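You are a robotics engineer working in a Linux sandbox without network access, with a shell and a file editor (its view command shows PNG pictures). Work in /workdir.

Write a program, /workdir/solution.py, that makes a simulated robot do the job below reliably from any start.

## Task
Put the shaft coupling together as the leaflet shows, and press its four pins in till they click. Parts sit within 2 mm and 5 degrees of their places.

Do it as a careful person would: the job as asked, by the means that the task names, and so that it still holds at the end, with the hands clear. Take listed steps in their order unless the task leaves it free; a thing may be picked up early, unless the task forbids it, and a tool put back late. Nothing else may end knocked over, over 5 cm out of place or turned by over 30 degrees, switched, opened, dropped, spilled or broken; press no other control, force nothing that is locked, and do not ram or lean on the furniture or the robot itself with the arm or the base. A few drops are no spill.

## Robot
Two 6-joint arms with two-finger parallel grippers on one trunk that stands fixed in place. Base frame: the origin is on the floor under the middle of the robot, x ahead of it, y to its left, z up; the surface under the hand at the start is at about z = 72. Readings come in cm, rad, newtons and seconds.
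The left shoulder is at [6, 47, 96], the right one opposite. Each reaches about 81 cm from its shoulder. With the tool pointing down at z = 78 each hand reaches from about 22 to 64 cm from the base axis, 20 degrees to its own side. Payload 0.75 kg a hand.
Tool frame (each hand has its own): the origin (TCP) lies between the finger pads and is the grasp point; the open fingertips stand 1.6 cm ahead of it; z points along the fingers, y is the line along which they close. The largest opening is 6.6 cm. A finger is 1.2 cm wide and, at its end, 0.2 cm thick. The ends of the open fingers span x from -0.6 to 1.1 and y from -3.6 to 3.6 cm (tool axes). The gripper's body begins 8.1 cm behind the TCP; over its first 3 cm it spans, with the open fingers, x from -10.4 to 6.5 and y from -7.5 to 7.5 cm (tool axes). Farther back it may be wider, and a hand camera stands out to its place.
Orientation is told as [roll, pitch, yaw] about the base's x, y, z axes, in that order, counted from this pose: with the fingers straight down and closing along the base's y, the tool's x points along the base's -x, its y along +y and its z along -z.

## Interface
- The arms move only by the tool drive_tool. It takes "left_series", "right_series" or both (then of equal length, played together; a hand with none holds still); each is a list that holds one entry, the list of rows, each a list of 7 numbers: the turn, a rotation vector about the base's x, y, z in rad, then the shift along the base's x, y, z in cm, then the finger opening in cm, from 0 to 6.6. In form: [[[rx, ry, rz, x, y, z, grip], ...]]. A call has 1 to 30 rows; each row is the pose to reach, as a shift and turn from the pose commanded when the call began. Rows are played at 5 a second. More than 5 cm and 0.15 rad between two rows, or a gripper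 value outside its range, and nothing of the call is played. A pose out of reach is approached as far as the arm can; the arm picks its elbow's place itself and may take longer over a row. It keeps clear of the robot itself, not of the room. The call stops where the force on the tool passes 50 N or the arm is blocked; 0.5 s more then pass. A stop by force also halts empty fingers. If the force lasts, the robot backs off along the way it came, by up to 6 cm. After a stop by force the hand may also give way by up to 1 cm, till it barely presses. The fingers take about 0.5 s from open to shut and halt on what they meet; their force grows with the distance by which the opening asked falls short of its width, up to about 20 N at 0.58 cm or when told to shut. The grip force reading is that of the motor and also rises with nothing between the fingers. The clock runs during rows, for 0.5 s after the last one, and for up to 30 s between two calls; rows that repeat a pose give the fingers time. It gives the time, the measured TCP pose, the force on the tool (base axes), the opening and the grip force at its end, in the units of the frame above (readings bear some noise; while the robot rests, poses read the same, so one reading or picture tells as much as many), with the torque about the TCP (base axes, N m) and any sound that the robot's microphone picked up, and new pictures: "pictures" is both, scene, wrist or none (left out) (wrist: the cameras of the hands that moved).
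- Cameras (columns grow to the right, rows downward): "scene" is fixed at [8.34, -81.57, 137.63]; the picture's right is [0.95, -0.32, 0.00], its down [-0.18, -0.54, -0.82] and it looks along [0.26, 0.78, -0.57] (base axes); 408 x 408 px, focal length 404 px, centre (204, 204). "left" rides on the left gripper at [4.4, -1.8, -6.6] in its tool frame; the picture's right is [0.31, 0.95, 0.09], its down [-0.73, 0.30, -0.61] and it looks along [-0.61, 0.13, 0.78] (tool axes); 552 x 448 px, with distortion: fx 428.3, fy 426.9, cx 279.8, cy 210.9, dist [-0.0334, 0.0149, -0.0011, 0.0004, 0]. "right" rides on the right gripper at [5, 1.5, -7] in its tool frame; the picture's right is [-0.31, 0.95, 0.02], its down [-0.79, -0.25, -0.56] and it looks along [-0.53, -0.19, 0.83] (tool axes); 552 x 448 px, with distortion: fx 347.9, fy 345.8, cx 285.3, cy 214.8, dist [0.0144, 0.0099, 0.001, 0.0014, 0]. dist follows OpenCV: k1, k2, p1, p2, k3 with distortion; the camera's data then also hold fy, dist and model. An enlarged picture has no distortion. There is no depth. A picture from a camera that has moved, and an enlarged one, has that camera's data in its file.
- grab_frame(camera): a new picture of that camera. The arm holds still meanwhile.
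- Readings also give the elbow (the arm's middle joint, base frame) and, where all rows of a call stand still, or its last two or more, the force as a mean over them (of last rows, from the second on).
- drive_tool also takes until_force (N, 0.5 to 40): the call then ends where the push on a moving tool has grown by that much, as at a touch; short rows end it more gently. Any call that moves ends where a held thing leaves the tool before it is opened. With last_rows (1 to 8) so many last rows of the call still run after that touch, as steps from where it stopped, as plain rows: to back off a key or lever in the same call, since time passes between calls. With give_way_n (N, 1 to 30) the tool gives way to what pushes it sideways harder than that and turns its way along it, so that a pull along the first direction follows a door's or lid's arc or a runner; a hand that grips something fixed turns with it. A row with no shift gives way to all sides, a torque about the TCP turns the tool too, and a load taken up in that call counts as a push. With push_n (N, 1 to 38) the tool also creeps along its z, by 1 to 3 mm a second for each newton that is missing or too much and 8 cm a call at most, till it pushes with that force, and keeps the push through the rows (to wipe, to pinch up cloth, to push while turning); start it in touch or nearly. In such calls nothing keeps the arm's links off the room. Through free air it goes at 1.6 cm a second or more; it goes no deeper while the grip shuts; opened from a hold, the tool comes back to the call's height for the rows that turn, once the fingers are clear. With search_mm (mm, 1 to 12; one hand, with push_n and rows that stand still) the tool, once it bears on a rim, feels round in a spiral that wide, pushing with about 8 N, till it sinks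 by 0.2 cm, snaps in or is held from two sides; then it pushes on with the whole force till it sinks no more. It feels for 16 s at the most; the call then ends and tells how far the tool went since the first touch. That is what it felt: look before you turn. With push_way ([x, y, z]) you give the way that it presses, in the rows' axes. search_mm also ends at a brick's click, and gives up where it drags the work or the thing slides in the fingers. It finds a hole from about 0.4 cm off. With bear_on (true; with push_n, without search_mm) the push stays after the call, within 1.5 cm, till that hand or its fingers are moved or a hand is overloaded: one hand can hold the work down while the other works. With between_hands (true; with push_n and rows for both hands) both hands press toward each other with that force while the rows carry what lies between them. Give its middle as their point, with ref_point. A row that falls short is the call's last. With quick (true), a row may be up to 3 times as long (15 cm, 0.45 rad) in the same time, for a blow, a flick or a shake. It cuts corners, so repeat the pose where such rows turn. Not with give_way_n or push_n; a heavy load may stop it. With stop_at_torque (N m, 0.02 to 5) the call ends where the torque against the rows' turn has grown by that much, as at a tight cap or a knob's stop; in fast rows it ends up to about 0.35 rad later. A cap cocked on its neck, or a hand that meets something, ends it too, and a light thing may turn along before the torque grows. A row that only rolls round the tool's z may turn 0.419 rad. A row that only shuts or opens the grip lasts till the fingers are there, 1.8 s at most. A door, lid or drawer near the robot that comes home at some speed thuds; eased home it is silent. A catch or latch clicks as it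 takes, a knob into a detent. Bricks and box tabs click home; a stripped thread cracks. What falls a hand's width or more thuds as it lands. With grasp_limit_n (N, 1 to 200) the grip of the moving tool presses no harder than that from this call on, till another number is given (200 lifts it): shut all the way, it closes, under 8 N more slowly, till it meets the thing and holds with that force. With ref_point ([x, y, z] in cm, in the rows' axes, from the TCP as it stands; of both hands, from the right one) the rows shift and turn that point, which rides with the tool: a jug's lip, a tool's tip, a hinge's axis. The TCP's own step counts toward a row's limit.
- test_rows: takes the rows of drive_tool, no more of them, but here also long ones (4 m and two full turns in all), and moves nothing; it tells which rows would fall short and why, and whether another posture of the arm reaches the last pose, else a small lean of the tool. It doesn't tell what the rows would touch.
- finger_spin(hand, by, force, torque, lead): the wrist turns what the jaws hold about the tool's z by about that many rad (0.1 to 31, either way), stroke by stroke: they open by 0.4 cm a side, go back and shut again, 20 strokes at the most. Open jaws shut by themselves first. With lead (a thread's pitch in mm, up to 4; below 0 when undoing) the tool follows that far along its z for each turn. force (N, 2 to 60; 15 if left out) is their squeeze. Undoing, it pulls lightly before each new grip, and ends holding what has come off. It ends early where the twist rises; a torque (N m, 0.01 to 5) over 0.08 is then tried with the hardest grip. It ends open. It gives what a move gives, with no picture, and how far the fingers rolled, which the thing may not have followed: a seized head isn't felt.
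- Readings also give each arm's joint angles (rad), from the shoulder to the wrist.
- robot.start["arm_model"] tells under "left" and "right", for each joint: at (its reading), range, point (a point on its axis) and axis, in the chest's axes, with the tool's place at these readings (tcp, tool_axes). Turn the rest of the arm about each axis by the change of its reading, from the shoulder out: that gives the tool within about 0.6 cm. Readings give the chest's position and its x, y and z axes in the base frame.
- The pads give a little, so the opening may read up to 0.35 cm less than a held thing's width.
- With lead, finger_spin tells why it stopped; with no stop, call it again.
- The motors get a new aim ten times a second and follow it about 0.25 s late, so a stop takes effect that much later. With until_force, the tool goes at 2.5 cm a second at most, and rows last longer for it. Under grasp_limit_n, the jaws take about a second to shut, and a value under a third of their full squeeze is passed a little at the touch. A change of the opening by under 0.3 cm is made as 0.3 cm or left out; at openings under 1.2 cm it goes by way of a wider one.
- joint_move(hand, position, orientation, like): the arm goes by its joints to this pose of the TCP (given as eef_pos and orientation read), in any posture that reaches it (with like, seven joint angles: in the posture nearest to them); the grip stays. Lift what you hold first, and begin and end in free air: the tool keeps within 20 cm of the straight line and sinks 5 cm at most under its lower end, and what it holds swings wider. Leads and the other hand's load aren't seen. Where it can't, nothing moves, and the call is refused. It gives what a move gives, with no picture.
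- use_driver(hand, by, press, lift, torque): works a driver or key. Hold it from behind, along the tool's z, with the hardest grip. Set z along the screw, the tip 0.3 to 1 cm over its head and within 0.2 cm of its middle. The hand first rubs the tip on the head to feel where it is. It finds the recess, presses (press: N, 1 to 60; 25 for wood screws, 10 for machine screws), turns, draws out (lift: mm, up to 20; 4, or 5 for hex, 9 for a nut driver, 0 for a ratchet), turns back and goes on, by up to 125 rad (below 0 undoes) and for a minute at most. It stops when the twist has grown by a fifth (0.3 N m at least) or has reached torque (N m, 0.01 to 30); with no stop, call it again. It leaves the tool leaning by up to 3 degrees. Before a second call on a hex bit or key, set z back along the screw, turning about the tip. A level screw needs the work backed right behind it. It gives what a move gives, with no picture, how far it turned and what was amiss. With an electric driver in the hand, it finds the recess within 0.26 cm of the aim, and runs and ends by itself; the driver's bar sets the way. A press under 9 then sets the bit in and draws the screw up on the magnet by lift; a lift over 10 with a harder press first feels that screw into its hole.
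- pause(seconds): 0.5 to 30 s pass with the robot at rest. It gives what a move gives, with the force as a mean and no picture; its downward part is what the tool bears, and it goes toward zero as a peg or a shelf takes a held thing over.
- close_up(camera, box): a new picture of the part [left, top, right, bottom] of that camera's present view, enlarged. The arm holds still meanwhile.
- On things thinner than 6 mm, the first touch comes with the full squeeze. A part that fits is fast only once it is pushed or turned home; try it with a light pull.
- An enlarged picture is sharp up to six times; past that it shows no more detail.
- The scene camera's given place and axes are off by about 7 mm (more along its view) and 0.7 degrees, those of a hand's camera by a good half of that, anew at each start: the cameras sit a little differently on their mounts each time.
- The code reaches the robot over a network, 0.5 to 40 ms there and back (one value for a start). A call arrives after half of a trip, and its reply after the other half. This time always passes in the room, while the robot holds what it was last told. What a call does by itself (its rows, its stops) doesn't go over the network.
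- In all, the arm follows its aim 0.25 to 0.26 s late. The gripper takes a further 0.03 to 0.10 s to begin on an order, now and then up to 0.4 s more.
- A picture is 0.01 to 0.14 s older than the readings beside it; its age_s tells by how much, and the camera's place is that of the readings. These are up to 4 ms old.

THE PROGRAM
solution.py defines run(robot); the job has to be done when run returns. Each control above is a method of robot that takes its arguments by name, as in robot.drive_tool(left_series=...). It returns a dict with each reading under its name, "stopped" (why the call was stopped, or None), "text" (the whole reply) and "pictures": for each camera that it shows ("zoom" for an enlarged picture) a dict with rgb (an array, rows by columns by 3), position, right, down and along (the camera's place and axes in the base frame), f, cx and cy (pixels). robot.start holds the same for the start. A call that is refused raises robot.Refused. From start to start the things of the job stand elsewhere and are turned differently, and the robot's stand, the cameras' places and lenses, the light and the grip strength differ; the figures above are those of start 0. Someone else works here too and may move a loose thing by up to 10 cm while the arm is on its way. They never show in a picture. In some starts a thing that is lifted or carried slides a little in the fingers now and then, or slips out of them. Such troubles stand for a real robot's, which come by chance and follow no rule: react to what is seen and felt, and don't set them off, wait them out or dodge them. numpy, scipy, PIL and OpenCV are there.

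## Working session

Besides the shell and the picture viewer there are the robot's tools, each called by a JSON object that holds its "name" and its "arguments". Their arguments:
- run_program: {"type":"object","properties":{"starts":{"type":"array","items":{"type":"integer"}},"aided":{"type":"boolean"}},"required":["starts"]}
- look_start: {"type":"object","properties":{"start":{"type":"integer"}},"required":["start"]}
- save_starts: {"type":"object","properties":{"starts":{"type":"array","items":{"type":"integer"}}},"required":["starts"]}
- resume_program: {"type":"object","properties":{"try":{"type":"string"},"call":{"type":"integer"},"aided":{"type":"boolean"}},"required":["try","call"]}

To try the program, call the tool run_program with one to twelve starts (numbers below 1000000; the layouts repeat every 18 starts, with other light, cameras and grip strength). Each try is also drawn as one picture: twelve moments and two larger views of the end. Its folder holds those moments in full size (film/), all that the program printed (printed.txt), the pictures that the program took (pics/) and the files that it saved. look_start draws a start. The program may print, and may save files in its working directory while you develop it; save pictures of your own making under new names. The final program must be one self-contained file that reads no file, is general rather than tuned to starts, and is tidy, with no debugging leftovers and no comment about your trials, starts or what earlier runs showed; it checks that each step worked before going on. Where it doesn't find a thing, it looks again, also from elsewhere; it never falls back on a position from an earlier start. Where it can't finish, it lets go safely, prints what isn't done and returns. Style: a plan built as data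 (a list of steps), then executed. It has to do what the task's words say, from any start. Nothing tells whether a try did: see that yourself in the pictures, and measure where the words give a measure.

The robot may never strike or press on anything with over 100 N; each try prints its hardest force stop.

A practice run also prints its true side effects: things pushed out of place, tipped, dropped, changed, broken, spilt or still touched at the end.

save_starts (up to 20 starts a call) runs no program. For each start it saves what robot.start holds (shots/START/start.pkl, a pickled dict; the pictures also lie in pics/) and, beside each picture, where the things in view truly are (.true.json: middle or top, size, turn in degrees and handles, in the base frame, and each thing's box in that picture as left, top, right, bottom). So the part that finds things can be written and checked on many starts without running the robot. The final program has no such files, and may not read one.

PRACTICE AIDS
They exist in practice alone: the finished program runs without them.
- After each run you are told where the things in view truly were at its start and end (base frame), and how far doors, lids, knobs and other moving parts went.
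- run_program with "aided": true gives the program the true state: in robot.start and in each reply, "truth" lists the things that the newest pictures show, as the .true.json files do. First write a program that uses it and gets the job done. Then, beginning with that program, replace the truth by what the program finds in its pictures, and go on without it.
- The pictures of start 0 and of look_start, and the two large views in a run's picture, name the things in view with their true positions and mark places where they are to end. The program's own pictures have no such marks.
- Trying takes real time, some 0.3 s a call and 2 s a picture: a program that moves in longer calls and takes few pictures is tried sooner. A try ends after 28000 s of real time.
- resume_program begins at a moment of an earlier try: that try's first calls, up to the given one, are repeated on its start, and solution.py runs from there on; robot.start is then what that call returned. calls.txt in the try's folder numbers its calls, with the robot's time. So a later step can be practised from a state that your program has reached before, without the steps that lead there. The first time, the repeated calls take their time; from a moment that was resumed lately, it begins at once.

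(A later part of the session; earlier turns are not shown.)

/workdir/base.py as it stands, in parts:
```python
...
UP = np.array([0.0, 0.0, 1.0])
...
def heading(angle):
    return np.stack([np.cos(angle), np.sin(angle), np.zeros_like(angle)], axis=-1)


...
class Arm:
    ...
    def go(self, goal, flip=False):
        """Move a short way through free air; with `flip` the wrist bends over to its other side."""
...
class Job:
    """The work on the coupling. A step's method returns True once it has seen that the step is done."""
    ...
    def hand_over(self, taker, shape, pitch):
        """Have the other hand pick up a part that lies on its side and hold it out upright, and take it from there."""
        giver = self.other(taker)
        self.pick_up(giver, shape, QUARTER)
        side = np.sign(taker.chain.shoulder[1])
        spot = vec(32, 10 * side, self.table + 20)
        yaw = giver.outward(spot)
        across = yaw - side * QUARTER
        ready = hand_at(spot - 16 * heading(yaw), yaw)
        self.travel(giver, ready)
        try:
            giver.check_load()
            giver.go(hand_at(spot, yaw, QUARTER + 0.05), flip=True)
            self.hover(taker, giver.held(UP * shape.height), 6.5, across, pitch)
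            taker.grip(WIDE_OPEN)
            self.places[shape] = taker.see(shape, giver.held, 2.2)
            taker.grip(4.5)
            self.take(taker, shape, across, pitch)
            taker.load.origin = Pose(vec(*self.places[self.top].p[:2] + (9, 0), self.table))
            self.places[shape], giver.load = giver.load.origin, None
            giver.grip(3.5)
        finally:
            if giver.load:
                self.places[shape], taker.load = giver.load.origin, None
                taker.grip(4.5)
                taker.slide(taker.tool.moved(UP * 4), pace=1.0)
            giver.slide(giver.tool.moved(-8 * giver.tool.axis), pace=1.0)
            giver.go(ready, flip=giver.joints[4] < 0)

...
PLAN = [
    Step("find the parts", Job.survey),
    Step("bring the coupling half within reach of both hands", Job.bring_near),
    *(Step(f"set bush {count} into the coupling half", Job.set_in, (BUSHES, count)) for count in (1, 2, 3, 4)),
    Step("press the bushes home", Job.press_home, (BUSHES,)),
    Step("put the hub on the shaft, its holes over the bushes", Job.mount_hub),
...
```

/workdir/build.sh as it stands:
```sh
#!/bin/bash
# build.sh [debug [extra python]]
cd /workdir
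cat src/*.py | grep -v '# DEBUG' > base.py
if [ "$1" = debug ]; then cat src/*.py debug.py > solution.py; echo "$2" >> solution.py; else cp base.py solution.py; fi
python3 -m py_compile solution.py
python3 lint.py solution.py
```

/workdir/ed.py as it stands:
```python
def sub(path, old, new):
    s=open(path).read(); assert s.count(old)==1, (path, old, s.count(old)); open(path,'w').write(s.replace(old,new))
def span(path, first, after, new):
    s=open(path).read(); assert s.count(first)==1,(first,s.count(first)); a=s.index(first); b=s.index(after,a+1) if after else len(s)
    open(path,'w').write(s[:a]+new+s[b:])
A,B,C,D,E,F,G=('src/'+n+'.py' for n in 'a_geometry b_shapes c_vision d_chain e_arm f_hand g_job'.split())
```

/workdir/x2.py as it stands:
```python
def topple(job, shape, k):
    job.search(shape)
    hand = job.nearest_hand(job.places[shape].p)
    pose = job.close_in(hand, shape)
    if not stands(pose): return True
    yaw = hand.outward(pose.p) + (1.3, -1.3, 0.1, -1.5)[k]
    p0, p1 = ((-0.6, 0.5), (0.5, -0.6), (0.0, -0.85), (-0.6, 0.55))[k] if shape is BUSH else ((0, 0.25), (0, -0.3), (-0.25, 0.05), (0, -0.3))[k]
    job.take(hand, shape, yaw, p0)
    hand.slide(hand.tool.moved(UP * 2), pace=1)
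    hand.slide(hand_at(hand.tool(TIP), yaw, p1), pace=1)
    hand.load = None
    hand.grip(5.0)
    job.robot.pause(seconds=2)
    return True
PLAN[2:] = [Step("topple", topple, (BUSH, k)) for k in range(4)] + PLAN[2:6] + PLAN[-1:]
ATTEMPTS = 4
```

{"name": "run_program", "arguments": {"starts": [105,99], "aided": true}}

```text
start 105: the program crashed; ended at 65 s after 72 calls; force stops 0; side effects: none; picture: runs/033_start105/film.png
truly, at the start (base frame, cm): coupling half middle [48.2, -1.7, 76.5], turned 177.0 degrees; coupling hub middle [44.9, -24.3, 75.1], turned 155.0 degrees; rubber bush middle [32.1, -18.7, 74.0], turned -179.0 degrees; rubber bush middle [30.8, -23.3, 74.0], turned 31.0 degrees; rubber bush middle [30.9, -26.9, 74.0], turned 122.0 degrees; rubber bush middle [32.1, -35.0, 74.0], turned -44.0 degrees; coupling pin middle [37.5, 28.5, 75.1], turned -155.0 degrees; coupling pin middle [35.9, 18.2, 75.1], turned 23.0 degrees; coupling pin middle [45.4, 28.4, 75.1], turned -53.0 degrees; coupling pin middle [43.7, 16.5, 75.1], turned -68.0 degrees; coupling pin tray middle [40.7, 22.4, 73.7], turned -94.0 degrees; coupling bush tray middle [38.2, -24.8, 73.4], turned -81.0 degrees; flapped carton near flap middle [66.3, 5.6, 82.7], turned to 181.3 degrees (shut 0.0, open 186.0); shaft coupling leaflet middle [64.8, -27.6, 86.0], turned -92.0 degrees; steel sleeve middle [67.0, 32.6, 79.7], turned 105.0 degrees
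truly, at the end (base frame, cm): coupling half middle [35.2, 0.5, 76.5], turned 174.0 degrees; coupling hub middle [44.9, -24.3, 75.1], turned 155.0 degrees; rubber bush middle [32.1, -18.7, 74.0], turned -179.0 degrees; rubber bush middle [30.8, -23.3, 74.0], turned 31.0 degrees; rubber bush middle [30.9, -26.9, 74.0], turned 122.0 degrees; rubber bush middle [32.1, -35.0, 74.0], turned -44.0 degrees; coupling pin middle [37.5, 28.5, 75.1], turned -155.0 degrees; coupling pin middle [35.9, 18.2, 75.1], turned 23.0 degrees; coupling pin middle [45.4, 28.4, 75.1], turned -53.0 degrees; coupling pin middle [43.7, 16.5, 75.1], turned -68.0 degrees; coupling bush tray middle [38.2, -24.8, 73.4], turned -81.0 degrees; coupling pin tray middle [40.7, 22.4, 73.7], turned -94.0 degrees; shaft coupling leaflet middle [64.8, -27.6, 86.0], turned -92.0 degrees; steel sleeve middle [67.0, 32.6, 79.7], turned 105.0 degrees
truly, parts that move: flapped carton near flap turns from 0 (shut) to 186 (open) degrees: 181.3 at the start, 181.3 to 181.3 on the way, 181.3 at the end
Traceback (most recent call last):
  File "solution.py", line 1535, in run
    _run(_Counted(robot)); print(true_state(_HANDS[0].state)); print("calls", _N[0], "real", round(time.time() - t), "cpu", round(time.process_time()))
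    ~~~~^^^^^^^^^^^^^^^^^
  File "solution.py", line 1484, in run
    if not job.carry_out(step):
           ~~~~~~~~~~~~~^^^^^^
  File "solution.py", line 1454, in carry_out
    if step.action(self, *step.arguments):
       ~~~~~~~~~~~^^^^^^^^^^^^^^^^^^^^^^^
  File "solution.py", line 1540, in topple
    if not stands(pose): return True
           ^^^^^^
NameError: name 'stands' is not defined

start 99: the program crashed; ended at 63 s after 65 calls; force stops 0; side effects: none; picture: runs/033_start99/film.png
truly, at the start (base frame, cm): coupling half middle [44.7, -3.9, 75.2], turned 137.0 degrees; coupling hub middle [51.0, 23.5, 73.8], turned 84.0 degrees; rubber bush middle [42.5, 31.7, 72.7], turned -146.0 degrees; rubber bush middle [39.5, 25.5, 72.7], turned 171.0 degrees; rubber bush middle [37.3, 21.5, 72.7], turned -115.0 degrees; rubber bush middle [37.5, 14.7, 72.7], turned 71.0 degrees; coupling pin middle [35.8, -23.1, 73.8], turned 119.0 degrees; coupling pin middle [31.7, -29.6, 73.8], turned 49.0 degrees; coupling pin middle [45.0, -26.4, 73.8], turned 66.0 degrees; coupling pin middle [41.8, -37.3, 73.8], turned 82.0 degrees; coupling bush tray middle [45.7, 23.4, 72.1], turned -100.0 degrees; coupling pin tray middle [40.2, -29.0, 72.4], turned -121.0 degrees; flapped carton near flap middle [68.5, -2.1, 83.5], turned to 163.9 degrees (shut 0.0, open 186.0)
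truly, at the end (base frame, cm): coupling half middle [35.8, 0.2, 75.2], turned 137.0 degrees; coupling hub middle [51.0, 23.5, 73.8], turned 84.0 degrees; rubber bush middle [42.5, 31.7, 72.7], turned -146.0 degrees; rubber bush middle [39.5, 25.5, 72.7], turned 171.0 degrees; rubber bush middle [37.3, 21.5, 72.7], turned -115.0 degrees; rubber bush middle [37.5, 14.7, 72.7], turned 71.0 degrees; coupling pin middle [35.8, -23.1, 73.8], turned 119.0 degrees; coupling pin middle [31.7, -29.6, 73.8], turned 49.0 degrees; coupling pin middle [45.0, -26.4, 73.8], turned 66.0 degrees; coupling pin middle [41.8, -37.3, 73.8], turned 82.0 degrees; coupling bush tray middle [45.7, 23.4, 72.1], turned -100.0 degrees; coupling pin tray middle [40.2, -29.0, 72.4], turned -121.0 degrees; shaft coupling leaflet middle [67.7, -35.2, 84.7], turned -98.0 degrees; flapped carton near flap middle [68.5, -2.1, 83.5], turned to 163.9 degrees (shut 0.0, open 186.0)
truly, parts that move: flapped carton near flap turns from 0 (shut) to 186 (open) degrees: 163.9 at the start, 163.9 to 163.9 on the way, 163.9 at the end; flapped carton right flap turns from 0 (shut) to 178 (open) degrees: 178 at the start, 178 to 178 on the way, 178 at the end
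Traceback (most recent call last):
  File "solution.py", line 1535, in run
    _run(_Counted(robot)); print(true_state(_HANDS[0].state)); print("calls", _N[0], "real", round(time.time() - t), "cpu", round(time.process_time()))
    ~~~~^^^^^^^^^^^^^^^^^
  File "solution.py", line 1484, in run
    if not job.carry_out(step):
           ~~~~~~~~~~~~~^^^^^^
  File "solution.py", line 1454, in carry_out
    if step.action(self, *step.arguments):
       ~~~~~~~~~~~^^^^^^^^^^^^^^^^^^^^^^^
  File "solution.py", line 1540, in topple
    if not stands(pose): return True
           ^^^^^^
NameError: name 'stands' is not defined
```

```bash
cd /workdir && sed -i 's/if not stands(pose)/if slant(pose) > 0.2/' x2.py && ./build.sh debug "$(cat x2.py)"
```

```text
(no output)
```

{"name": "run_program", "arguments": {"starts": [105,99], "aided": true}}

```text
start 105: the program ran to its end; ended at 464 s after 412 calls; force stops 0; side effects: none; picture: runs/034_start105/film.png
truly, at the start (base frame, cm): coupling half middle [48.2, -1.7, 76.5], turned 177.0 degrees; coupling hub middle [44.9, -24.3, 75.1], turned 155.0 degrees; rubber bush middle [32.1, -18.7, 74.0], turned -179.0 degrees; rubber bush middle [30.8, -23.3, 74.0], turned 31.0 degrees; rubber bush middle [30.9, -26.9, 74.0], turned 122.0 degrees; rubber bush middle [32.1, -35.0, 74.0], turned -44.0 degrees; coupling pin middle [37.5, 28.5, 75.1], turned -155.0 degrees; coupling pin middle [35.9, 18.2, 75.1], turned 23.0 degrees; coupling pin middle [45.4, 28.4, 75.1], turned -53.0 degrees; coupling pin middle [43.7, 16.5, 75.1], turned -68.0 degrees; coupling pin tray middle [40.7, 22.4, 73.7], turned -94.0 degrees; coupling bush tray middle [38.2, -24.8, 73.4], turned -81.0 degrees; flapped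 carton near flap middle [66.3, 5.6, 82.7], turned to 181.3 degrees (shut 0.0, open 186.0); shaft coupling leaflet middle [64.8, -27.6, 86.0], turned -92.0 degrees; steel sleeve middle [67.0, 32.6, 79.7], turned 105.0 degrees
truly, at the end (base frame, cm): coupling half middle [34.5, 1.3, 76.5], turned -177.0 degrees; coupling hub middle [44.9, -24.3, 75.1], turned 155.0 degrees; rubber bush middle [36.8, 3.9, 77.2], turned -166.0 degrees; rubber bush middle [27.7, -23.5, 74.1], turned 48.0 degrees; rubber bush middle [32.5, -27.6, 74.1], turned 50.0 degrees; rubber bush middle [30.5, -36.9, 74.1], turned -173.0 degrees; coupling pin middle [37.5, 28.5, 75.1], turned -155.0 degrees; coupling pin middle [35.9, 18.2, 75.1], turned 23.0 degrees; coupling pin middle [45.4, 28.4, 75.1], turned -53.0 degrees; coupling pin middle [43.7, 16.5, 75.1], turned -68.0 degrees; coupling bush tray middle [38.2, -24.8, 73.4], turned -81.0 degrees; coupling pin tray middle [40.7, 22.4, 73.7], turned -94.0 degrees; shaft coupling leaflet middle [64.8, -27.6, 86.0], turned -92.0 degrees
truly, parts that move: flapped carton near flap turns from 0 (shut) to 186 (open) degrees: 181.3 at the start, 181.3 to 181.3 on the way, 181.3 at the end
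bring the coupling half within reach of both hands: the coupling half is not where it was
set bush 2 into the coupling half: it found no way there; nothing moved
set bush 2 into the coupling half: it found no way there; nothing moved
set bush 2 into the coupling half: it found no way there; nothing moved
Not done: set bush 2 into the coupling half; set bush 3 into the coupling half; set bush 4 into the coupling half
T half[34.5, 1.3, 76.5]/-177/0; bush r3.5 z+0.5 t0
calls 409 real 493 cpu 29

start 99: the program ran to its end; ended at 454 s after 381 calls; force stops 0; side effects: none; picture: runs/034_start99/film.png
truly, at the start (base frame, cm): coupling half middle [44.7, -3.9, 75.2], turned 137.0 degrees; coupling hub middle [51.0, 23.5, 73.8], turned 84.0 degrees; rubber bush middle [42.5, 31.7, 72.7], turned -146.0 degrees; rubber bush middle [39.5, 25.5, 72.7], turned 171.0 degrees; rubber bush middle [37.3, 21.5, 72.7], turned -115.0 degrees; rubber bush middle [37.5, 14.7, 72.7], turned 71.0 degrees; coupling pin middle [35.8, -23.1, 73.8], turned 119.0 degrees; coupling pin middle [31.7, -29.6, 73.8], turned 49.0 degrees; coupling pin middle [45.0, -26.4, 73.8], turned 66.0 degrees; coupling pin middle [41.8, -37.3, 73.8], turned 82.0 degrees; coupling bush tray middle [45.7, 23.4, 72.1], turned -100.0 degrees; coupling pin tray middle [40.2, -29.0, 72.4], turned -121.0 degrees; flapped carton near flap middle [68.5, -2.1, 83.5], turned to 163.9 degrees (shut 0.0, open 186.0)
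truly, at the end (base frame, cm): coupling half middle [35.5, 0.1, 75.2], turned 136.0 degrees; coupling hub middle [51.0, 23.5, 73.8], turned 84.0 degrees; rubber bush middle [42.3, 32.5, 72.8], turned -23.0 degrees; rubber bush middle [43.4, 29.0, 72.8], turned 160.0 degrees; rubber bush middle [36.4, 22.4, 72.8], turned -59.0 degrees; rubber bush middle [35.6, -3.4, 75.9], turned 56.0 degrees; coupling pin middle [35.8, -23.1, 73.8], turned 119.0 degrees; coupling pin middle [31.7, -29.6, 73.8], turned 49.0 degrees; coupling pin middle [45.0, -26.4, 73.8], turned 66.0 degrees; coupling pin middle [41.8, -37.3, 73.8], turned 82.0 degrees; coupling pin tray middle [40.2, -29.0, 72.4], turned -121.0 degrees; coupling bush tray middle [45.7, 23.3, 72.1], turned -100.0 degrees; shaft coupling leaflet middle [67.7, -35.2, 84.7], turned -98.0 degrees
truly, parts that move: flapped carton near flap turns from 0 (shut) to 186 (open) degrees: 163.9 at the start, 163.9 to 163.9 on the way, 163.9 at the end; flapped carton right flap turns from 0 (shut) to 178 (open) degrees: 178 at the start, 178 to 178 on the way, 178 at the end
set bush 2 into the coupling half: the bush is not where it was
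set bush 2 into the coupling half: it found no way there; nothing moved
set bush 2 into the coupling half: it found no way there; nothing moved
Not done: set bush 2 into the coupling half; set bush 3 into the coupling half; set bush 4 into the coupling half
T half[35.5, 0.1, 75.2]/136/0; bush r3.5 z+0.5 t0
calls 379 real 476 cpu 29
```

```bash
cd /workdir && for r in 99 105; do grep -A300 "set bush 2" runs/034_start$r/log.txt | grep -vE "warm|filled|half|spot bush 0.[012]" | head -19| cut -c1-120 | sed 's/  */ /g'; echo; done;  grep -B3 "bush is not where" runs/034_start99/log.txt | cut -c1-100
```

```text
238 fallen bush 0.75 [35.32 21.46 72.91] off [ 0.12 0.13 -0.14] axis [ 0.85 0.52 -0. ]
254 fallen bush 0.75 [40.23 23.51 72.96] off [ 0.07 0.09 -0.09] axis [ 0.33 0.94 -0.01]
258 spot bush 0.75 [40.56 23.75 72.89] off [ 0.33 0.24 -0.07] lean [ 85.69 -27.84]
259 stance [-108. -74.08 -0. 89.9 ]
284 fallen bush 0.72 [43.04 27.77 72.99] off [ 0.05 -0.01 -0.07] axis [ 0.33 0.94 -0.01]
288 spot bush 0.82 [43.44 28.1 72.97] off [ 0.4 0.34 -0.02] lean [ 84.89 -27.41]
289 stance [-107.9 -81.13 -0. 90.79]
295 spot bush 0.79 [43.67 29.84 72.75] off [-0.32 0.02 -0.25] lean [-85.52 27.16]
303 took bush 1.73 [0.7 0.18 1.08] [-1. 0.01 -0.01]
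308 load bush 0.85 [ 0.8 -0.01 1.04] [-1. 0.01 0. ] 1.73
340 fallen bush 0.72 [42.11 31.2 73. ] off [ 0.07 0.11 -0.06] axis [ 0.37 0.93 -0.01]
344 spot bush 0.82 [42.37 31.51 72.97] off [ 0.26 0.31 -0.02] lean [ 84.52 -32.46]
345 stance [-111.01 -87.95 -0. 89.47]
351 spot bush 0.80 [42.63 33.25 72.65] off [-0.38 0.06 -0.31] lean [-84.47 31.07]
357 took bush 1.69 [0.61 0.03 1.2 ] [-1. 0.01 0. ]
362 load bush 0.82 [ 0.67 -0.02 1.04] [-1. 0.01 0.01] 1.69
366 ===== take the hands away

243 fallen bush 0.73 [ 32.77 -29.88 74.13] off [-0.16 0.13 0.06] axis [-0.73 0.68 -0.01]
259 fallen bush 0.62 [ 32.74 -29.75 73.86] off [-0.27 -0.03 -0.19] axis [-0.73 0.68 0.01]
263 spot bush 0.65 [ 33.28 -28.89 73.96] off [0.54 0.86 0.09] lean [60.35 65.44]
264 stance [-42.68 -76.24 -0. 90.98]
270 spot bush 0.74 [ 31.85 -27.65 74.04] off [-0.1 0.02 0.05] lean [-61.71 -67.59]
276 took bush 1.76 [0.67 0.08 1.12] [-1. 0.01 0.03]
281 load bush 0.55 [0.68 0.01 1.05] [-1. -0.01 0.03] 1.76
314 fallen bush 0.68 [ 31.47 -28.55 73.84] off [ 0.14 -0.12 -0.22] axis [ 0.74 -0.68 -0. ]
318 spot bush 0.63 [ 31.79 -27.6 74. ] off [0.32 0.95 0.16] lean [-60.86 -67.07]
319 stance [-42.22 -79.15 -0. 90.57]
325 spot bush 0.76 [ 31.83 -27.61 73.91] off [ 0.04 -0.01 -0.08] lean [-61.54 -67.81]
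332 took bush 1.80 [0.63 0.06 1.05] [-1. 0. 0.03]
337 load bush 0.60 [0.65 0. 0.87] [-1. 0. 0.03] 1.80
370 fallen bush 0.69 [ 32.84 -29.91 73.87] off [-0.12 0.12 -0.19] axis [-0.73 0.68 -0. ]
374 spot bush 0.65 [ 33.2 -28.98 73.89] off [0.36 0.93 0.02] lean [60.21 65.48]
375 stance [-42.6 -76.11 -0. 91.04]
381 spot bush 0.77 [ 31.84 -27.71 73.94] off [-0.03 0.05 0.01] lean [-61.78 -67.66]
387 took bush 1.76 [ 0.55 -0.01 1.04] [-1. 0. 0.02]
392 load bush 0.56 [0.55 0.02 0.88] [-1. -0.01 0.02] 1.76

259 stance [-108.    -74.08   -0.     89.9 ]
265 spot bush 0.10 [41.78 25.3  72.85] off [ 0.66 -0.17 -0.03] lean [-86.17  25.17]
266 spot bush 0.12 [38.91 24.27 72.1 ] off [-2.2  -1.19 -0.78] lean [-81.96  33.64]
266 SETBACK the bush is not where it was T half[35.5, 0.1, 75.2]/136/0; bush r3.5 z+0.5 t0
```

```bash
cd /workdir && python3 - <<'EOF'
from ed import *
sub(G,"spot - 16 * heading(yaw)","spot + 7 * UP - 16 * heading(yaw)")
EOF
cat > x3.py <<'EOF'
ATTEMPTS = 3
_J = Job.__init__
def _init(self, robot):
    _J(self, robot)
    for h in self.hands: h.go(h.tool)
Job.__init__ = _init
PLAN[1:] = PLAN[3:6] + PLAN[-1:]
EOF
./build.sh debug "$(cat x3.py)"; grep -m1 "set bush 2" runs/034_start99/log.txt runs/034_start105/log.txt
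```

```text
runs/034_start99/log.txt:224 ===== set bush 2 into the coupling half
runs/034_start105/log.txt:230 ===== set bush 2 into the coupling half
```

{"name": "resume_program", "arguments": {"try": "034_start105", "call": 237, "aided": true}}

```text
start 105: the program ran to its end; ended at 517 s after 237 calls; force stops 0; side effects: none; picture: runs/035_start105/film.png
truly, at the start (base frame, cm): coupling half middle [48.2, -1.7, 76.5], turned 177.0 degrees; coupling hub middle [44.9, -24.3, 75.1], turned 155.0 degrees; rubber bush middle [32.1, -18.7, 74.0], turned -179.0 degrees; rubber bush middle [30.8, -23.3, 74.0], turned 31.0 degrees; rubber bush middle [30.9, -26.9, 74.0], turned 122.0 degrees; rubber bush middle [32.1, -35.0, 74.0], turned -44.0 degrees; coupling pin middle [37.5, 28.5, 75.1], turned -155.0 degrees; coupling pin middle [35.9, 18.2, 75.1], turned 23.0 degrees; coupling pin middle [45.4, 28.4, 75.1], turned -53.0 degrees; coupling pin middle [43.7, 16.5, 75.1], turned -68.0 degrees; coupling pin tray middle [40.7, 22.4, 73.7], turned -94.0 degrees; coupling bush tray middle [38.2, -24.8, 73.4], turned -81.0 degrees; flapped carton near flap middle [66.3, 5.6, 82.7], turned to 181.3 degrees (shut 0.0, open 186.0); shaft coupling leaflet middle [64.8, -27.6, 86.0], turned -92.0 degrees; steel sleeve middle [67.0, 32.6, 79.7], turned 105.0 degrees
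truly, at the end (base frame, cm): coupling half middle [34.5, 1.3, 76.5], turned -177.0 degrees; coupling hub middle [44.9, -24.3, 75.1], turned 155.0 degrees; rubber bush middle [36.8, 3.9, 77.2], turned -166.0 degrees; rubber bush middle [27.7, -23.5, 74.1], turned 48.0 degrees; rubber bush middle [32.6, -27.3, 74.1], turned 49.0 degrees; rubber bush middle [30.5, -36.9, 74.1], turned -173.0 degrees; coupling pin middle [37.5, 28.5, 75.1], turned -155.0 degrees; coupling pin middle [35.9, 18.2, 75.1], turned 23.0 degrees; coupling pin middle [45.4, 28.4, 75.1], turned -53.0 degrees; coupling pin middle [43.7, 16.5, 75.1], turned -68.0 degrees; coupling bush tray middle [38.2, -24.8, 73.4], turned -81.0 degrees; coupling pin tray middle [40.7, 22.4, 73.7], turned -94.0 degrees; shaft coupling leaflet middle [64.8, -27.6, 86.0], turned -92.0 degrees
truly, parts that move: flapped carton near flap turns from 0 (shut) to 186 (open) degrees: 181.3 at the start, 181.3 to 181.3 on the way, 181.3 at the end; flapped carton right flap turns from 0 (shut) to 178 (open) degrees: 170.8 at the start, 170.8 to 170.8 on the way, 170.8 at the end
set bush 2 into the coupling half: it found no way there; nothing moved
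set bush 2 into the coupling half: it found no way there; nothing moved
set bush 2 into the coupling half: it found no way there; nothing moved
Not done: set bush 2 into the coupling half; set bush 3 into the coupling half; set bush 4 into the coupling half
T half[34.5, 1.3, 76.5]/-177/0; bush r3.5 z+0.5 t0
calls 234 real 308 cpu 23
```

```bash
cd /workdir && ls && wc -l src/*.py && cat build.sh && cat src/g_job.py
```

```text
__pycache__
base.py
build.sh
debug.py
ed.py
ev.sh
exp.py
exp_common.py
fit0.py
ins.py
lay.py
lg.sh
lint.py
mont.py
o.txt
o1.txt
o2.txt
obs.pkl
ov.py
pics
plot.py
prof.py
runs
shots
show.py
solution.py
src
src_bak_029
start0
t1.py
t10.py
t11.py
t12.py
t13.py
t14.py
t15.py
t16.py
t2.py
t3.py
t4.py
t5.py
t6.py
t7.py
t8.py
t9.py
v
x1.py
x2.py
x3.py
  130 src/a_geometry.py
  138 src/b_shapes.py
  226 src/c_vision.py
   63 src/d_chain.py
  229 src/e_arm.py
  135 src/f_hand.py
  568 src/g_job.py
 1489 total
#!/bin/bash
# build.sh [debug [extra python]]
cd /workdir
cat src/*.py | grep -v '# DEBUG' > base.py
if [ "$1" = debug ]; then cat src/*.py debug.py > solution.py; echo "$2" >> solution.py; else cp base.py solution.py; fi
python3 -m py_compile solution.py
python3 lint.py solution.py


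# ---------------------------------------------------------------- the job

@dataclass(frozen=True)
class Fit:
    """How a small part goes into the four holes of a large one."""
    part: Shape
    base: Shape
    entry: float  # how deep it goes in lightly
    grip_depth: float  # how deep the fingers push it before they let go
    pushes: tuple  # the forces (N) with which they do so, each with the radius of its stirring
    swivel: float  # how far the hand may face away from the radius through the hole
    press_opening: float
    overshoot: float  # how far past its seat it is pressed unless it clicks
    give: float  # fingertips that get farther past the seat than this have missed it


BUSHES = Fit(BUSH, HALF, entry=0.35, grip_depth=0.75, pushes=((3, 0.15), (10, 0.1), (17, 0.1)),
             swivel=0.9, press_opening=1.3, overshoot=0.28, give=0.8)
PINS = Fit(PIN, HUB, entry=0.7, grip_depth=1.7, pushes=((3, 0.3), (8, 0.1)),
           swivel=0.55, press_opening=0.7, overshoot=0.4, give=0.38)
ENTRY = 0.7  # how deep a part has to be in or on another to be guided by it
HUB_SEAT = HALF_FACE + BUSH.proud
TRAY_FLOOR = 0.4
EASY_REACH = 56.0  # from a shoulder, with the fingers straight down
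ELBOW_ROOM = 29.5  # the least x of the coupling at which the hands get all round it
ATTEMPTS = 10
LOOKOUTS = [vec(x, y, 0) for x in (38, 50, 26) for y in (4, 20, 36, -4, -20, -36)]


class Job:
    """The work on the coupling. A step's method returns True once it has seen that the step is done."""

    def __init__(self, robot):
        self.robot, state = robot, dict(robot.start)
        self.hands = [Hand(robot, side, state) for side in ("left", "right")]
        self.parked = set()
        self.table, self.table_doubt = 72.0, 2.4
        self.places = {}
        self.trays = []
        self.top = HALF
        self.proof = np.zeros(4)  # by hole; from 1 on its part is taken to be home

    # ---- moving about

    @property
    def clear(self):
        """The height at which things pass over the coupling."""
        return self.table + HUB_SEAT + HUB.height + 1.5

    def travel(self, hand, goal):
        """Take one hand to a pose, with the other one out of its way."""
        if not self.other(hand).load:
            self.park(self.other(hand))
        self.parked.discard(hand)
        hand.travel(goal, self.clear + (hand.load.grasp.height if hand.load else 0))

    def park(self, hand):
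        if hand not in self.parked:
            hand.travel(hand_at(vec(30, 0.85 * hand.chain.shoulder[1], self.table + 26)), self.clear)
            self.parked.add(hand)

    def hover(self, hand, point, height, yaw, pitch):
        """Bring the fingertips to a height over a point, and as far back as the camera needs to see it."""
        for rise in height + np.arange(0, 10, 1.5):
            back = 0.45 * max(rise - 3, 0) + np.tan(pitch) * rise
            goal = hand_at(point + UP * rise - back * heading(yaw), yaw, pitch)
            if hand.has_room(goal):
                break
        self.travel(hand, goal)

    def nearest_hand(self, point):
        return min(self.hands, key=lambda hand: norm(point - hand.chain.shoulder))

    def other(self, hand):
        return self.hands[hand is self.hands[0]]

    def facings(self, hand, point, swivel):
        """Yaws for a hand at a point, the easiest first, within `swivel` of the line through the coupling's axis."""
        radius = bearing(point - self.places[self.top].p)
        yaws = hand.outward(point) + vec(*sorted(np.linspace(-2.4, 2.4, 25), key=abs))
        return yaws[np.abs(wrap(yaws - radius, np.pi)) < swivel]

    # ---- finding things

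    def in_reach(self, point):
        return norm((point - self.nearest_hand(point).chain.shoulder)[:2]) < 72 and point[0] < 64

    def foot_height(self, shape):
        return self.table + (0 if shape is HALF else HUB_SEAT if shape is self.top else TRAY_FLOOR)

    def coupling_hull(self):
        return [np.vstack(self.top.hulls(self.places[self.top], 1.0))] if self.top in self.places else []

    def find(self, hand, view, shape, fallen=True):
        """Look for a part in a hand's present view, standing or else fallen over; notes its place if it is there."""
        foot = self.foot_height(shape)
        hidden = hand.placed(view).cover(*hand.hulls(0.3), *(self.coupling_hull() if shape.redness else []))
        for guess in list(filter(self.in_reach, candidates(view, hidden, shape, foot)))[:4]:
            level = hand.level
            pose = hand.spot(shape, Pose(guess), 1.2, 2.5, least=0.68 if shape.redness else 0.5)
            if pose and self.in_reach(pose.p) and abs(pose.p[2] - foot) < self.table_doubt:
                self.places[shape] = pose
                return True
            hand.level = level
        if shape.redness and fallen:
            for middle in list(filter(self.in_reach, warm_spots(view, hidden, foot + 1.0, shape.redness)))[:3]:
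                pose = hand.spot_fallen(shape, middle)
                if pose:
                    self.places[shape] = pose
                    return True
        return False

    def look_down(self, spot):
        """Look at a spot on the table from high up; gives the hand that does so and its view."""
        hand, target = self.nearest_hand(spot), vec(*spot[:2], self.table)
        eye = vec(np.clip(target[0] - 8, 22, 27), target[1], self.table + 36)
        pose = hand_at(eye, 0, np.arctan2(target[0] - eye[0], 36) + 0.05 + np.arcsin(hand.lens.pose.axis[0]))
        self.travel(hand, pose.moved(eye - pose(hand.lens.pose.p)))
        hand.grip(WIDE_OPEN)
        view = hand.view()
        hand.check_lens(view)
        return hand, view

    def search(self, shape):
        """Find a part, beginning where one was last seen."""
        spots = LOOKOUTS
        if shape in self.places:
            last = self.places[shape].p
            spots = [last] + sorted(LOOKOUTS, key=lambda spot: norm((spot - last)[:2]))
        if not any(self.find(*self.look_down(spot), shape) for spot in spots):
            raise Setback(f"no {shape.name} is to be found")

    def close_in(self, hand, shape):
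        """Hover over a part with open fingers and see where it is; looks for it anew if it has been moved."""
        for _ in range(4):
            guess = self.places[shape]
            yaw, top = hand.outward(guess.p), guess(UP * shape.face)
            pitch = max(norm((top - hand.chain.shoulder)[:2]) - EASY_REACH - 6, 0) / hand.chain.hand_length
            self.hover(hand, top, self.clear + 1.5 - top[2], yaw, min(pitch, 0.7))
            hand.grip(WIDE_OPEN)
            pose = hand.spot(shape, guess, 2.2, 1.5, least=0.55 if shape.redness else 0.42)
            if pose:
                self.places[shape] = pose
                return pose
            if shape is self.top:
                self.proof[:] = 0
            if not self.find(hand, hand.view(), shape):
                self.search(shape)
        raise Setback(f"the {shape.name} cannot be made out from close by")

    def empty_holes(self, hand, fit):
        base = self.close_in(hand, fit.base)
        filled = filled_holes(hand.placed(hand.last_view), base, fit.base.face, fit.part.radius - 0.25,
                              fit.part.proud + np.arange(0, 1.7, 0.1))
        log("filled", filled, true_state(hand.state))  # DEBUG
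        return [hole for hole in range(4) if hole not in filled]

    # ---- handling things

    def take(self, hand, shape, yaw, pitch):
        """Close the fingers on a part that has just been seen from close by."""
        def at(rise):
            return hand_at(pose(UP * grasp.height) + UP * (rise - grasp.sink), yaw, pitch)

        pose = self.places[shape]
        grasp = (SIDE_GRASPS if lies(pose) else GRASPS)[shape]
        if norm(twist(hand.tool, at(0))[3:]) > 0.6:
            self.travel(hand, at(hand.above(at(0))))
        hand.slide(at(grasp.cover + 2.5), pace=2.0)
        hand.go(at(grasp.cover + 0.8))
        pose = hand.see(shape, pose, 1.0)
        hand.grip(grasp.opening)
        hand.go(at(grasp.cover + 0.4))
        if grasp.sink:
            hand.settle(at(grasp.cover), within=0.1)
            hand.work_in(at(grasp.cover), at(0), radii=(0.3, 0.6))
            hand.relax()
        else:
            hand.settle(at(0), within=0.1)
        hand.load = Load(shape, grasp, hand.tool.inverse @ pose, pose, hand.level, (yaw, pitch))
        for squeeze in grasp.squeezes:
            hand.grip(0, squeeze)
        log("took", shape.name, hand.width, hand.load.seat.p, hand.load.seat.axis)  # DEBUG
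        hand.check_width()

    def pick_up(self, hand, shape, pitch):
        """Take a small part so that it is upright when the hand has about this pitch; gives the exact pitch."""
        was_lying = lies(self.places[shape])
        pose = self.close_in(hand, shape)
        if lies(pose) != was_lying:
            raise Setback(f"the {shape.name} is not as it was")
        outward = hand.outward(pose.p)
        if shape is BUSH and lies(pose) and pose.axis @ heading(outward) < 0:
            pose = self.places[shape] = pose @ Pose(UP * BUSH.height, FINGERS_DOWN)
        tip = pose(UP * GRASPS[shape].height)
        if slant(pose) > 0.2:
            yaws = [outward + np.clip(wrap(bearing(pose.axis) - outward), -2.9, 2.9)]
            pitches = sorted(np.arange(-0.5, 0.5, 0.05), key=lambda own: abs(own + slant(pose) - pitch))
        else:
            swivel = np.interp(norm((tip - self.places[self.top].p)[:2]), (7, 9, 10), (0.2, 0.7, 1.6))
            yaws, pitches = self.facings(hand, tip, swivel)[:11 if pitch < 0.2 else 19], pitches_from(pitch)
        yaw, pitch = hand.stance(tip, yaws, pitches)
        log("stance", np.degrees([yaw, yaw - outward, pitch, slant(pose)]))  # DEBUG
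        self.take(hand, shape, yaw, pitch)
        return pitch + slant(pose) if slant(pose) > 0.2 else pitch

    def hand_over(self, taker, shape, pitch):
        """Have the other hand pick up a part that lies on its side and hold it out upright, and take it from there."""
        giver = self.other(taker)
        self.pick_up(giver, shape, QUARTER)
        side = np.sign(taker.chain.shoulder[1])
        spot = vec(32, 10 * side, self.table + 20)
        yaw = giver.outward(spot)
        across = yaw - side * QUARTER
        ready = hand_at(spot + 7 * UP - 16 * heading(yaw), yaw)
        self.travel(giver, ready)
        try:
            giver.check_load()
            giver.go(hand_at(spot, yaw, QUARTER + 0.05), flip=True)
            self.hover(taker, giver.held(UP * shape.height), 6.5, across, pitch)
            taker.grip(WIDE_OPEN)
            self.places[shape] = taker.see(shape, giver.held, 2.2)
            taker.grip(4.5)
            self.take(taker, shape, across, pitch)
            taker.load.origin = Pose(vec(*self.places[self.top].p[:2] + (9, 0), self.table))
            self.places[shape], giver.load = giver.load.origin, None
            giver.grip(3.5)
        finally:
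            if giver.load:
                self.places[shape], taker.load = giver.load.origin, None
                taker.grip(4.5)
                taker.slide(taker.tool.moved(UP * 4), pace=1.0)
            giver.slide(giver.tool.moved(-8 * giver.tool.axis), pace=1.0)
            giver.go(ready, flip=giver.joints[4] < 0)

    def release(self, hand):
        """Let go and draw the fingers off."""
        hand.relax()
        load, hand.load = hand.load, None
        hand.grip(load.grasp.width + 1.0)
        if load.shape is HUB:
            hand.trim = np.zeros(6)
        hand.slide(hand.tool.moved(UP * (load.grasp.cover + 1.0)), pace=0.5)

    def put_back(self, hand):
        """Stand a held part where it was taken from."""
        load = hand.load
        if hand.width < 0.6:
            hand.load = None
            return
        hand.level = load.level
        goal = hand.carrying(load.origin, *load.stance)
        if load.shape is not self.top and norm(goal.p - hand.tool.p) > 0.5:
            self.travel(hand, goal.moved(UP * 2.5))
            hand.go(goal.moved(UP * 0.4))
            hand.go(goal.moved(UP * 0.4))
            hand.slide(goal.moved(-UP * 0.1))
        self.release(hand)

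    def mouth(self, fit, hole, height=0.0):
        """The point at a height over a hole."""
        return self.places[fit.base](hole_offset(hole) + UP * (fit.base.face + height))

    def stance(self, hand, fit, hole, pitches, spare=1.5):
        """The yaw and pitch with which a hand can work at a hole."""
        point = self.mouth(fit, hole, fit.part.height)
        return hand.stance(point, self.facings(hand, point, fit.swivel), pitches, spare)

    def approach(self, hand, fit, hole, yaw, pitch, overhang=0.0):
        """Go to where the whole base is in view on the way to a hole, and see it afresh."""
        height = fit.base.height - fit.base.face + overhang + 1.5
        self.hover(hand, (self.mouth(fit, hole) + self.places[fit.base](UP * fit.base.face)) / 2, height, yaw, pitch)
        self.places[fit.base] = hand.see(fit.base, self.places[fit.base], 1.5)

    def insert(self, hand, fit, hole, yaw, pitch):
        """Set the held part into a hole, as deep as the grip can push it."""
        def over(height):
            return hand.carrying(Pose(self.mouth(fit, hole, height)), yaw, pitch)

        self.approach(hand, fit, hole, yaw, pitch, GRASPS[fit.part].height)
        hand.go(over(4.0))
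        for attempt in range(3):
            hand.slide(over(1.0), pace=1.0)
            if attempt:
                hand.grip(0, GRASPS[fit.part].squeezes[-1])
            hand.go(over(0.9))
            hand.check_load()
            self.places[fit.base] = hand.see(fit.base, self.places[fit.base], 0.5)
            hand.grip(0)
            hand.settle(over(0.2), hand.load.seat.p)
            if hand.work_in(over(0.2), over(-fit.entry)):
                break
        else:
            raise Setback(f"the {fit.part.name} does not enter its hole")
        for force, radius in fit.pushes:
            hand.slide(over(-fit.grip_depth), -force * UP)
            hand.stir(over(-fit.grip_depth), radius, -force * UP)
            log("pushed", hand.above(over(0)), true_state(hand.state))  # DEBUG
            if hand.above(over(-fit.grip_depth)) < 0:
                break
        log("inserted", hand.above(over(0)), true_state(hand.state))  # DEBUG
        self.release(hand)
        log("released", true_state(hand.state))  # DEBUG

    def press(self, hand, fit, hole):
        """Press the part in a hole with the fingertips, and note whether it is heard, felt and seen to be home."""
        def at(z):
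            return hand_at(self.mouth(fit, hole, z + 0.55 * np.sin(pitch)), yaw, pitch)

        yaw, pitch = self.stance(hand, fit, hole, pitches_from(0), spare=0.8)
        top = fit.part.height - ENTRY
        hand.grip(4.5)
        self.approach(hand, fit, hole, yaw, pitch)
        hand.go(at(max(top + 1.2, 3.5)))
        hand.go(at(top + 1.1))
        self.places[fit.base] = hand.see(fit.base, self.places[fit.base], 0.5)
        hand.grip(fit.press_opening)
        hand.settle(at(top + 0.6))
        hand.slide(at(fit.part.height - fit.grip_depth - 0.15), start=at(top + 0.6))
        clicks = hand.clicks
        *drift, short = hand.press(at(fit.part.proud - fit.overshoot)) - UP * fit.overshoot
        self.proof[hole] += hand.clicks > clicks
        hand.slide(hand.tool.moved(UP * 3), pace=1.0)
        if hand.clicks == clicks and norm(drift) < 0.5 and -fit.give < short < -0.1:
            tops = hand.insert_tops(fit.base, hand.see(fit.base, self.places[fit.base], 1.0))
            self.proof[hole] += 1 if tops.get(hole, 0) < fit.part.proud + 0.3 else 0.4
            log("tops", tops)  # DEBUG
        log("pressed", hole, np.degrees(pitch), vec(*drift, short), hand.clicks - clicks, true_state(hand.state))  # DEBUG

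    def seat_hub(self, hand, half):
        """Turn the held hub on the shaft till its holes are over the bushes, set it down on them and let go."""
        def over(height, spin=0.0):
            return Pose(half(UP * height), turn(UP * (bearing(hand.held.R[:, 0]) + spin))) @ hand.load.seat.inverse

        hand.slide(over(HUB_SEAT + 0.4), pace=0.15)
        for _ in range(3):
            hand.check_load()
            log("hub turn", np.degrees(misalignment(hand.held, half)), true_state(hand.state))  # DEBUG
            if abs(misalignment(hand.held, half)) < 0.015:
                break
            hand.slide(over(HUB_SEAT + 0.4, -misalignment(hand.held, half)))
        hand.work_in(hand.tool, over(HUB_SEAT - 0.1), radii=(0.15,))
        hand.slide(over(HUB_SEAT - 0.6), -3 * UP)
        log("hub short", hand.above(over(HUB_SEAT)), true_state(hand.state))  # DEBUG
        if abs(hand.above(over(HUB_SEAT))) > 0.5:
            self.proof[:] = 0
            raise Setback("the hub does not come to rest on the bushes")
        self.places[HUB], self.top, self.proof = hand.held, HUB, np.zeros(4)
        self.release(hand)

    def work_spot(self, gain):
        """A place that both hands reach and to which the coupling can slide straight without meeting a tray."""
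        def depth_in(corners, points):
            hull = cv2.convexHull(corners[:, :2].astype(np.float32))
            return np.array([cv2.pointPolygonTest(hull, (float(x), float(y)), True) for x, y, _ in points])

        def stretch(point):
            farthest = max(norm((point - hand.chain.shoulder)[:2]) for hand in self.hands)
            return max(farthest - EASY_REACH, 0) + 2 * max(ELBOW_ROOM - point[0], 0)

        def cost(spot):
            crowding = max(0, 7 + max(depth_in(tray, [spot])[0] for tray in self.trays))
            return stretch(spot) + 0.15 * norm(spot - here) + 0.8 * crowding

        here = self.places[self.top].p
        if stretch(here) <= gain or not self.trays:
            return None
        known_table = np.vstack([*self.trays, here + HALF.radius * CIRCLE])
        for spot in sorted((here + vec(x, y, 0) for x in range(-24, 12) for y in range(-20, 21)), key=cost):
            path = np.linspace(here, spot, 12)
            gaps = [-depth_in(tray, path) for tray in self.trays]
            if depth_in(known_table, [spot])[0] > 1.5 and all(gap.min() >= min(gap[0], 5.0) for gap in gaps):
                return spot if stretch(spot) < stretch(here) - gain else None
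        return None

    def drag(self, hand, shift):
        """Slide what the fingers hold over the table, pulling only as hard as it takes."""
        start, way, pull = hand.tool, unit(shift), 2.0
        for _ in range(30):
            done = (hand.tool.p - start.p) @ way
            if done > norm(shift) - 0.7:
                break
            stride = min(2.5, norm(shift) - done)
            hand.slide(start.moved((done + stride) * way), pull * way, 0.5, start=start.moved(done * way))
            lag = done + stride - (hand.tool.p - start.p) @ way
            log("drag", pull, lag, twist(start, hand.tool), true_state(hand.state))  # DEBUG
            pull = np.clip(pull + 0.6 * lag, 0, 16)

    # ---- steps

    def survey(self):
        for spot in LOOKOUTS[:6]:
            hand, view = self.look_down(spot)
            for shape in (HALF, HUB):
                if shape not in self.places:
                    self.find(hand, view, shape)
            for shape in (BUSH, PIN):
                if self.find(hand, view, shape, fallen=False):
                    hidden = hand.placed(view).cover(*hand.hulls(0.3), *self.coupling_hull())
                    self.trays.append(tray_outline(view, hidden, self.places[shape].p))
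        for shape in (HALF, HUB, BUSH, PIN):
            if shape not in self.places:
                self.search(shape)
        self.table = np.median([pose.p[2] - self.foot_height(shape) + self.table for shape, pose in self.places.items()])
        self.table_doubt = 1.3
        for hand in self.hands:
            hand.level_doubt = 0.065
        log("table", self.table, trays=(self.trays, self.places))  # DEBUG
        return True

    def bring_near(self, gain=1.5):
        """Slide the coupling half to where both hands reach it, if that brings it `gain` cm nearer."""
        if self.top is not HALF or self.work_spot(gain) is None:
            return True
        hand = self.nearest_hand(self.places[HALF].p)
        here = self.close_in(hand, HALF).p
        spot = self.work_spot(0.0)
        log("work spot", here, spot)  # DEBUG
        if spot is None:
            return True
        yaw, pitch = hand.outward(here), 0.0
        for end in (spot, here):
            yaw, pitch = hand.stance(end + UP * GRASPS[HALF].height, (yaw, 0.0), pitches_from(pitch))
        self.take(hand, HALF, yaw, pitch)
        self.drag(hand, spot - here)
        self.places[HALF] = Pose(hand.held.p)
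        self.release(hand)
        return norm(self.places[HALF].p - spot) < 2

    def fetcher(self, shape):
        """The hand that will hold a small part upright: the nearer one, or the other if the part has fallen over."""
        hand = self.nearest_hand(self.places[shape].p)
        return self.other(hand) if lies(self.places[shape]) else hand

    def set_in(self, fit, count):
        """Fetch a part and set it into a hole, unless `count` holes are filled already."""
        hand = self.fetcher(fit.part)
        empty = self.empty_holes(hand, fit)
        if 4 - len(empty) >= count:
            return True
        if self.top is HALF and self.work_spot(3.5) is not None:
            self.bring_near()
            empty = self.empty_holes(hand, fit)
        hole = max(empty, key=lambda hole: norm(self.mouth(fit, hole) - hand.chain.shoulder))
        self.proof[hole] = 0
        (yaw, pitch), level = self.stance(hand, fit, hole, pitches_from(0)), hand.level
        self.search(fit.part)
        if self.fetcher(fit.part) is not hand:
            return False
        if lies(self.places[fit.part]):
            self.hand_over(hand, fit.part, pitch)
        else:
            yaw, pitch = self.stance(hand, fit, hole, [self.pick_up(hand, fit.part, pitch)], spare=0.6)
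        hand.level = level
        self.insert(hand, fit, hole, yaw, pitch)
        return 5 - len(empty) >= count

    def press_home(self, fit):
        hand = self.nearest_hand(self.places[fit.base].p)
        if self.empty_holes(hand, fit):
            self.set_in(fit, 4)
            return False
        for hole in np.flatnonzero(self.proof < 1):
            self.press(hand, fit, hole)
        return self.proof.min() >= 1

    def mount_hub(self):
        if self.top is HUB:
            return True
        if self.proof.min() < 1 and not self.press_home(BUSHES):
            return False
        hand = self.nearest_hand(self.places[HUB].p)
        hub = self.close_in(hand, HUB)
        half = self.close_in(hand, HALF)
        if self.work_spot(3.5) is not None:
            self.bring_near()
            half = self.close_in(hand, HALF)
        tip, over_shaft = hub(UP * GRASPS[HUB].height), half(UP * (HALF.height + GRASPS[HUB].height + 0.3))
        yaw, pitch = hand.stance(over_shaft, [hand.outward(half.p)], pitches_from(0))
        square = hand.outward(tip) + wrap(yaw + misalignment(hub, half) - hand.outward(tip), QUARTER)
        pick_yaw, pitch = hand.stance(tip, (square, wrap(square, QUARTER)), pitches_from(pitch))
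        hand.settle(hand_at(over_shaft, yaw, pitch), within=0.2)
        half = self.places[HALF] = hand.see(HALF, half)
        level = hand.level
        if norm(self.close_in(hand, HUB).p - hub.p) > 2:
            return False
        self.take(hand, HUB, pick_yaw, pitch)
        hand.check_load()
        hand.level = level
        quarters = np.round((bearing(hand.load.origin.R[:, 0]) + yaw - pick_yaw - bearing(half.R[:, 0])) / QUARTER)

        def over(height):
            return half @ Pose(UP * height, turn(UP * quarters * QUARTER)) @ hand.load.seat.inverse

        self.travel(hand, over(HALF.height + 3))
        hand.go(over(HALF.height + 1.5))
        hand.go(over(HALF.height + 1))
        hand.check_load()
        hand.settle(over(HALF.height + 0.3), hand.load.seat.p)
        if not hand.work_in(over(HALF.height + 0.3), over(HALF.height - ENTRY)):
            raise Setback("the hub does not go onto the shaft")
        for attempt in range(3):
            if attempt:
                self.take(hand, HUB, yaw, pitch)
            self.seat_hub(hand, half)
            hub = self.places[HUB] = hand.see(HUB, self.places[HUB])
            log("hub on half", half.inverse(hub.p), np.degrees(misalignment(hub, half)), true_state(hand.state))  # DEBUG
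            if abs(misalignment(hub, half)) < 0.04:
                break
        return True

    def clear_hands(self):
        for hand in self.hands:
            self.park(hand)
        return True

    def recover(self):
        """After a setback: stop pushing and stand what is held back in its place."""
        for hand in self.hands:
            if norm(hand.force):
                hand.relax()
            if hand.load:
                self.put_back(hand)

    def carry_out(self, step):
        """Try a step till it is seen to be done; tells whether it is."""
        for _ in range(ATTEMPTS):
            log("=====", step.aim)  # DEBUG
            try:
                self.recover()
                if step.action(self, *step.arguments):
                    return True
            except (Setback, self.robot.Refused) as trouble:
                print(f"{step.aim}: {trouble}")
                log("SETBACK", trouble, true_state(self.hands[0].state))  # DEBUG
        return False


@dataclass(frozen=True)
class Step:
    aim: str
    action: object
    arguments: tuple = ()


PLAN = [
    Step("find the parts", Job.survey),
    Step("bring the coupling half within reach of both hands", Job.bring_near),
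    *(Step(f"set bush {count} into the coupling half", Job.set_in, (BUSHES, count)) for count in (1, 2, 3, 4)),
    Step("press the bushes home", Job.press_home, (BUSHES,)),
    Step("put the hub on the shaft, its holes over the bushes", Job.mount_hub),
    *(Step(f"set pin {count} into the hub", Job.set_in, (PINS, count)) for count in (1, 2, 3, 4)),
    Step("press the pins in till they click", Job.press_home, (PINS,)),
    Step("take the hands away", Job.clear_hands),
]


def run(robot):
    job = Job(robot)
    for index, step in enumerate(PLAN):
        if not job.carry_out(step):
            job.carry_out(PLAN[-1])
            print("Not done:", "; ".join(step.aim for step in PLAN[index:-1] or [step]))
            return
    print("The coupling is put together.")
    print("clicks", sum(h.clicks for h in job.hands), "time", job.hands[0].state["time"])  # DEBUG
```

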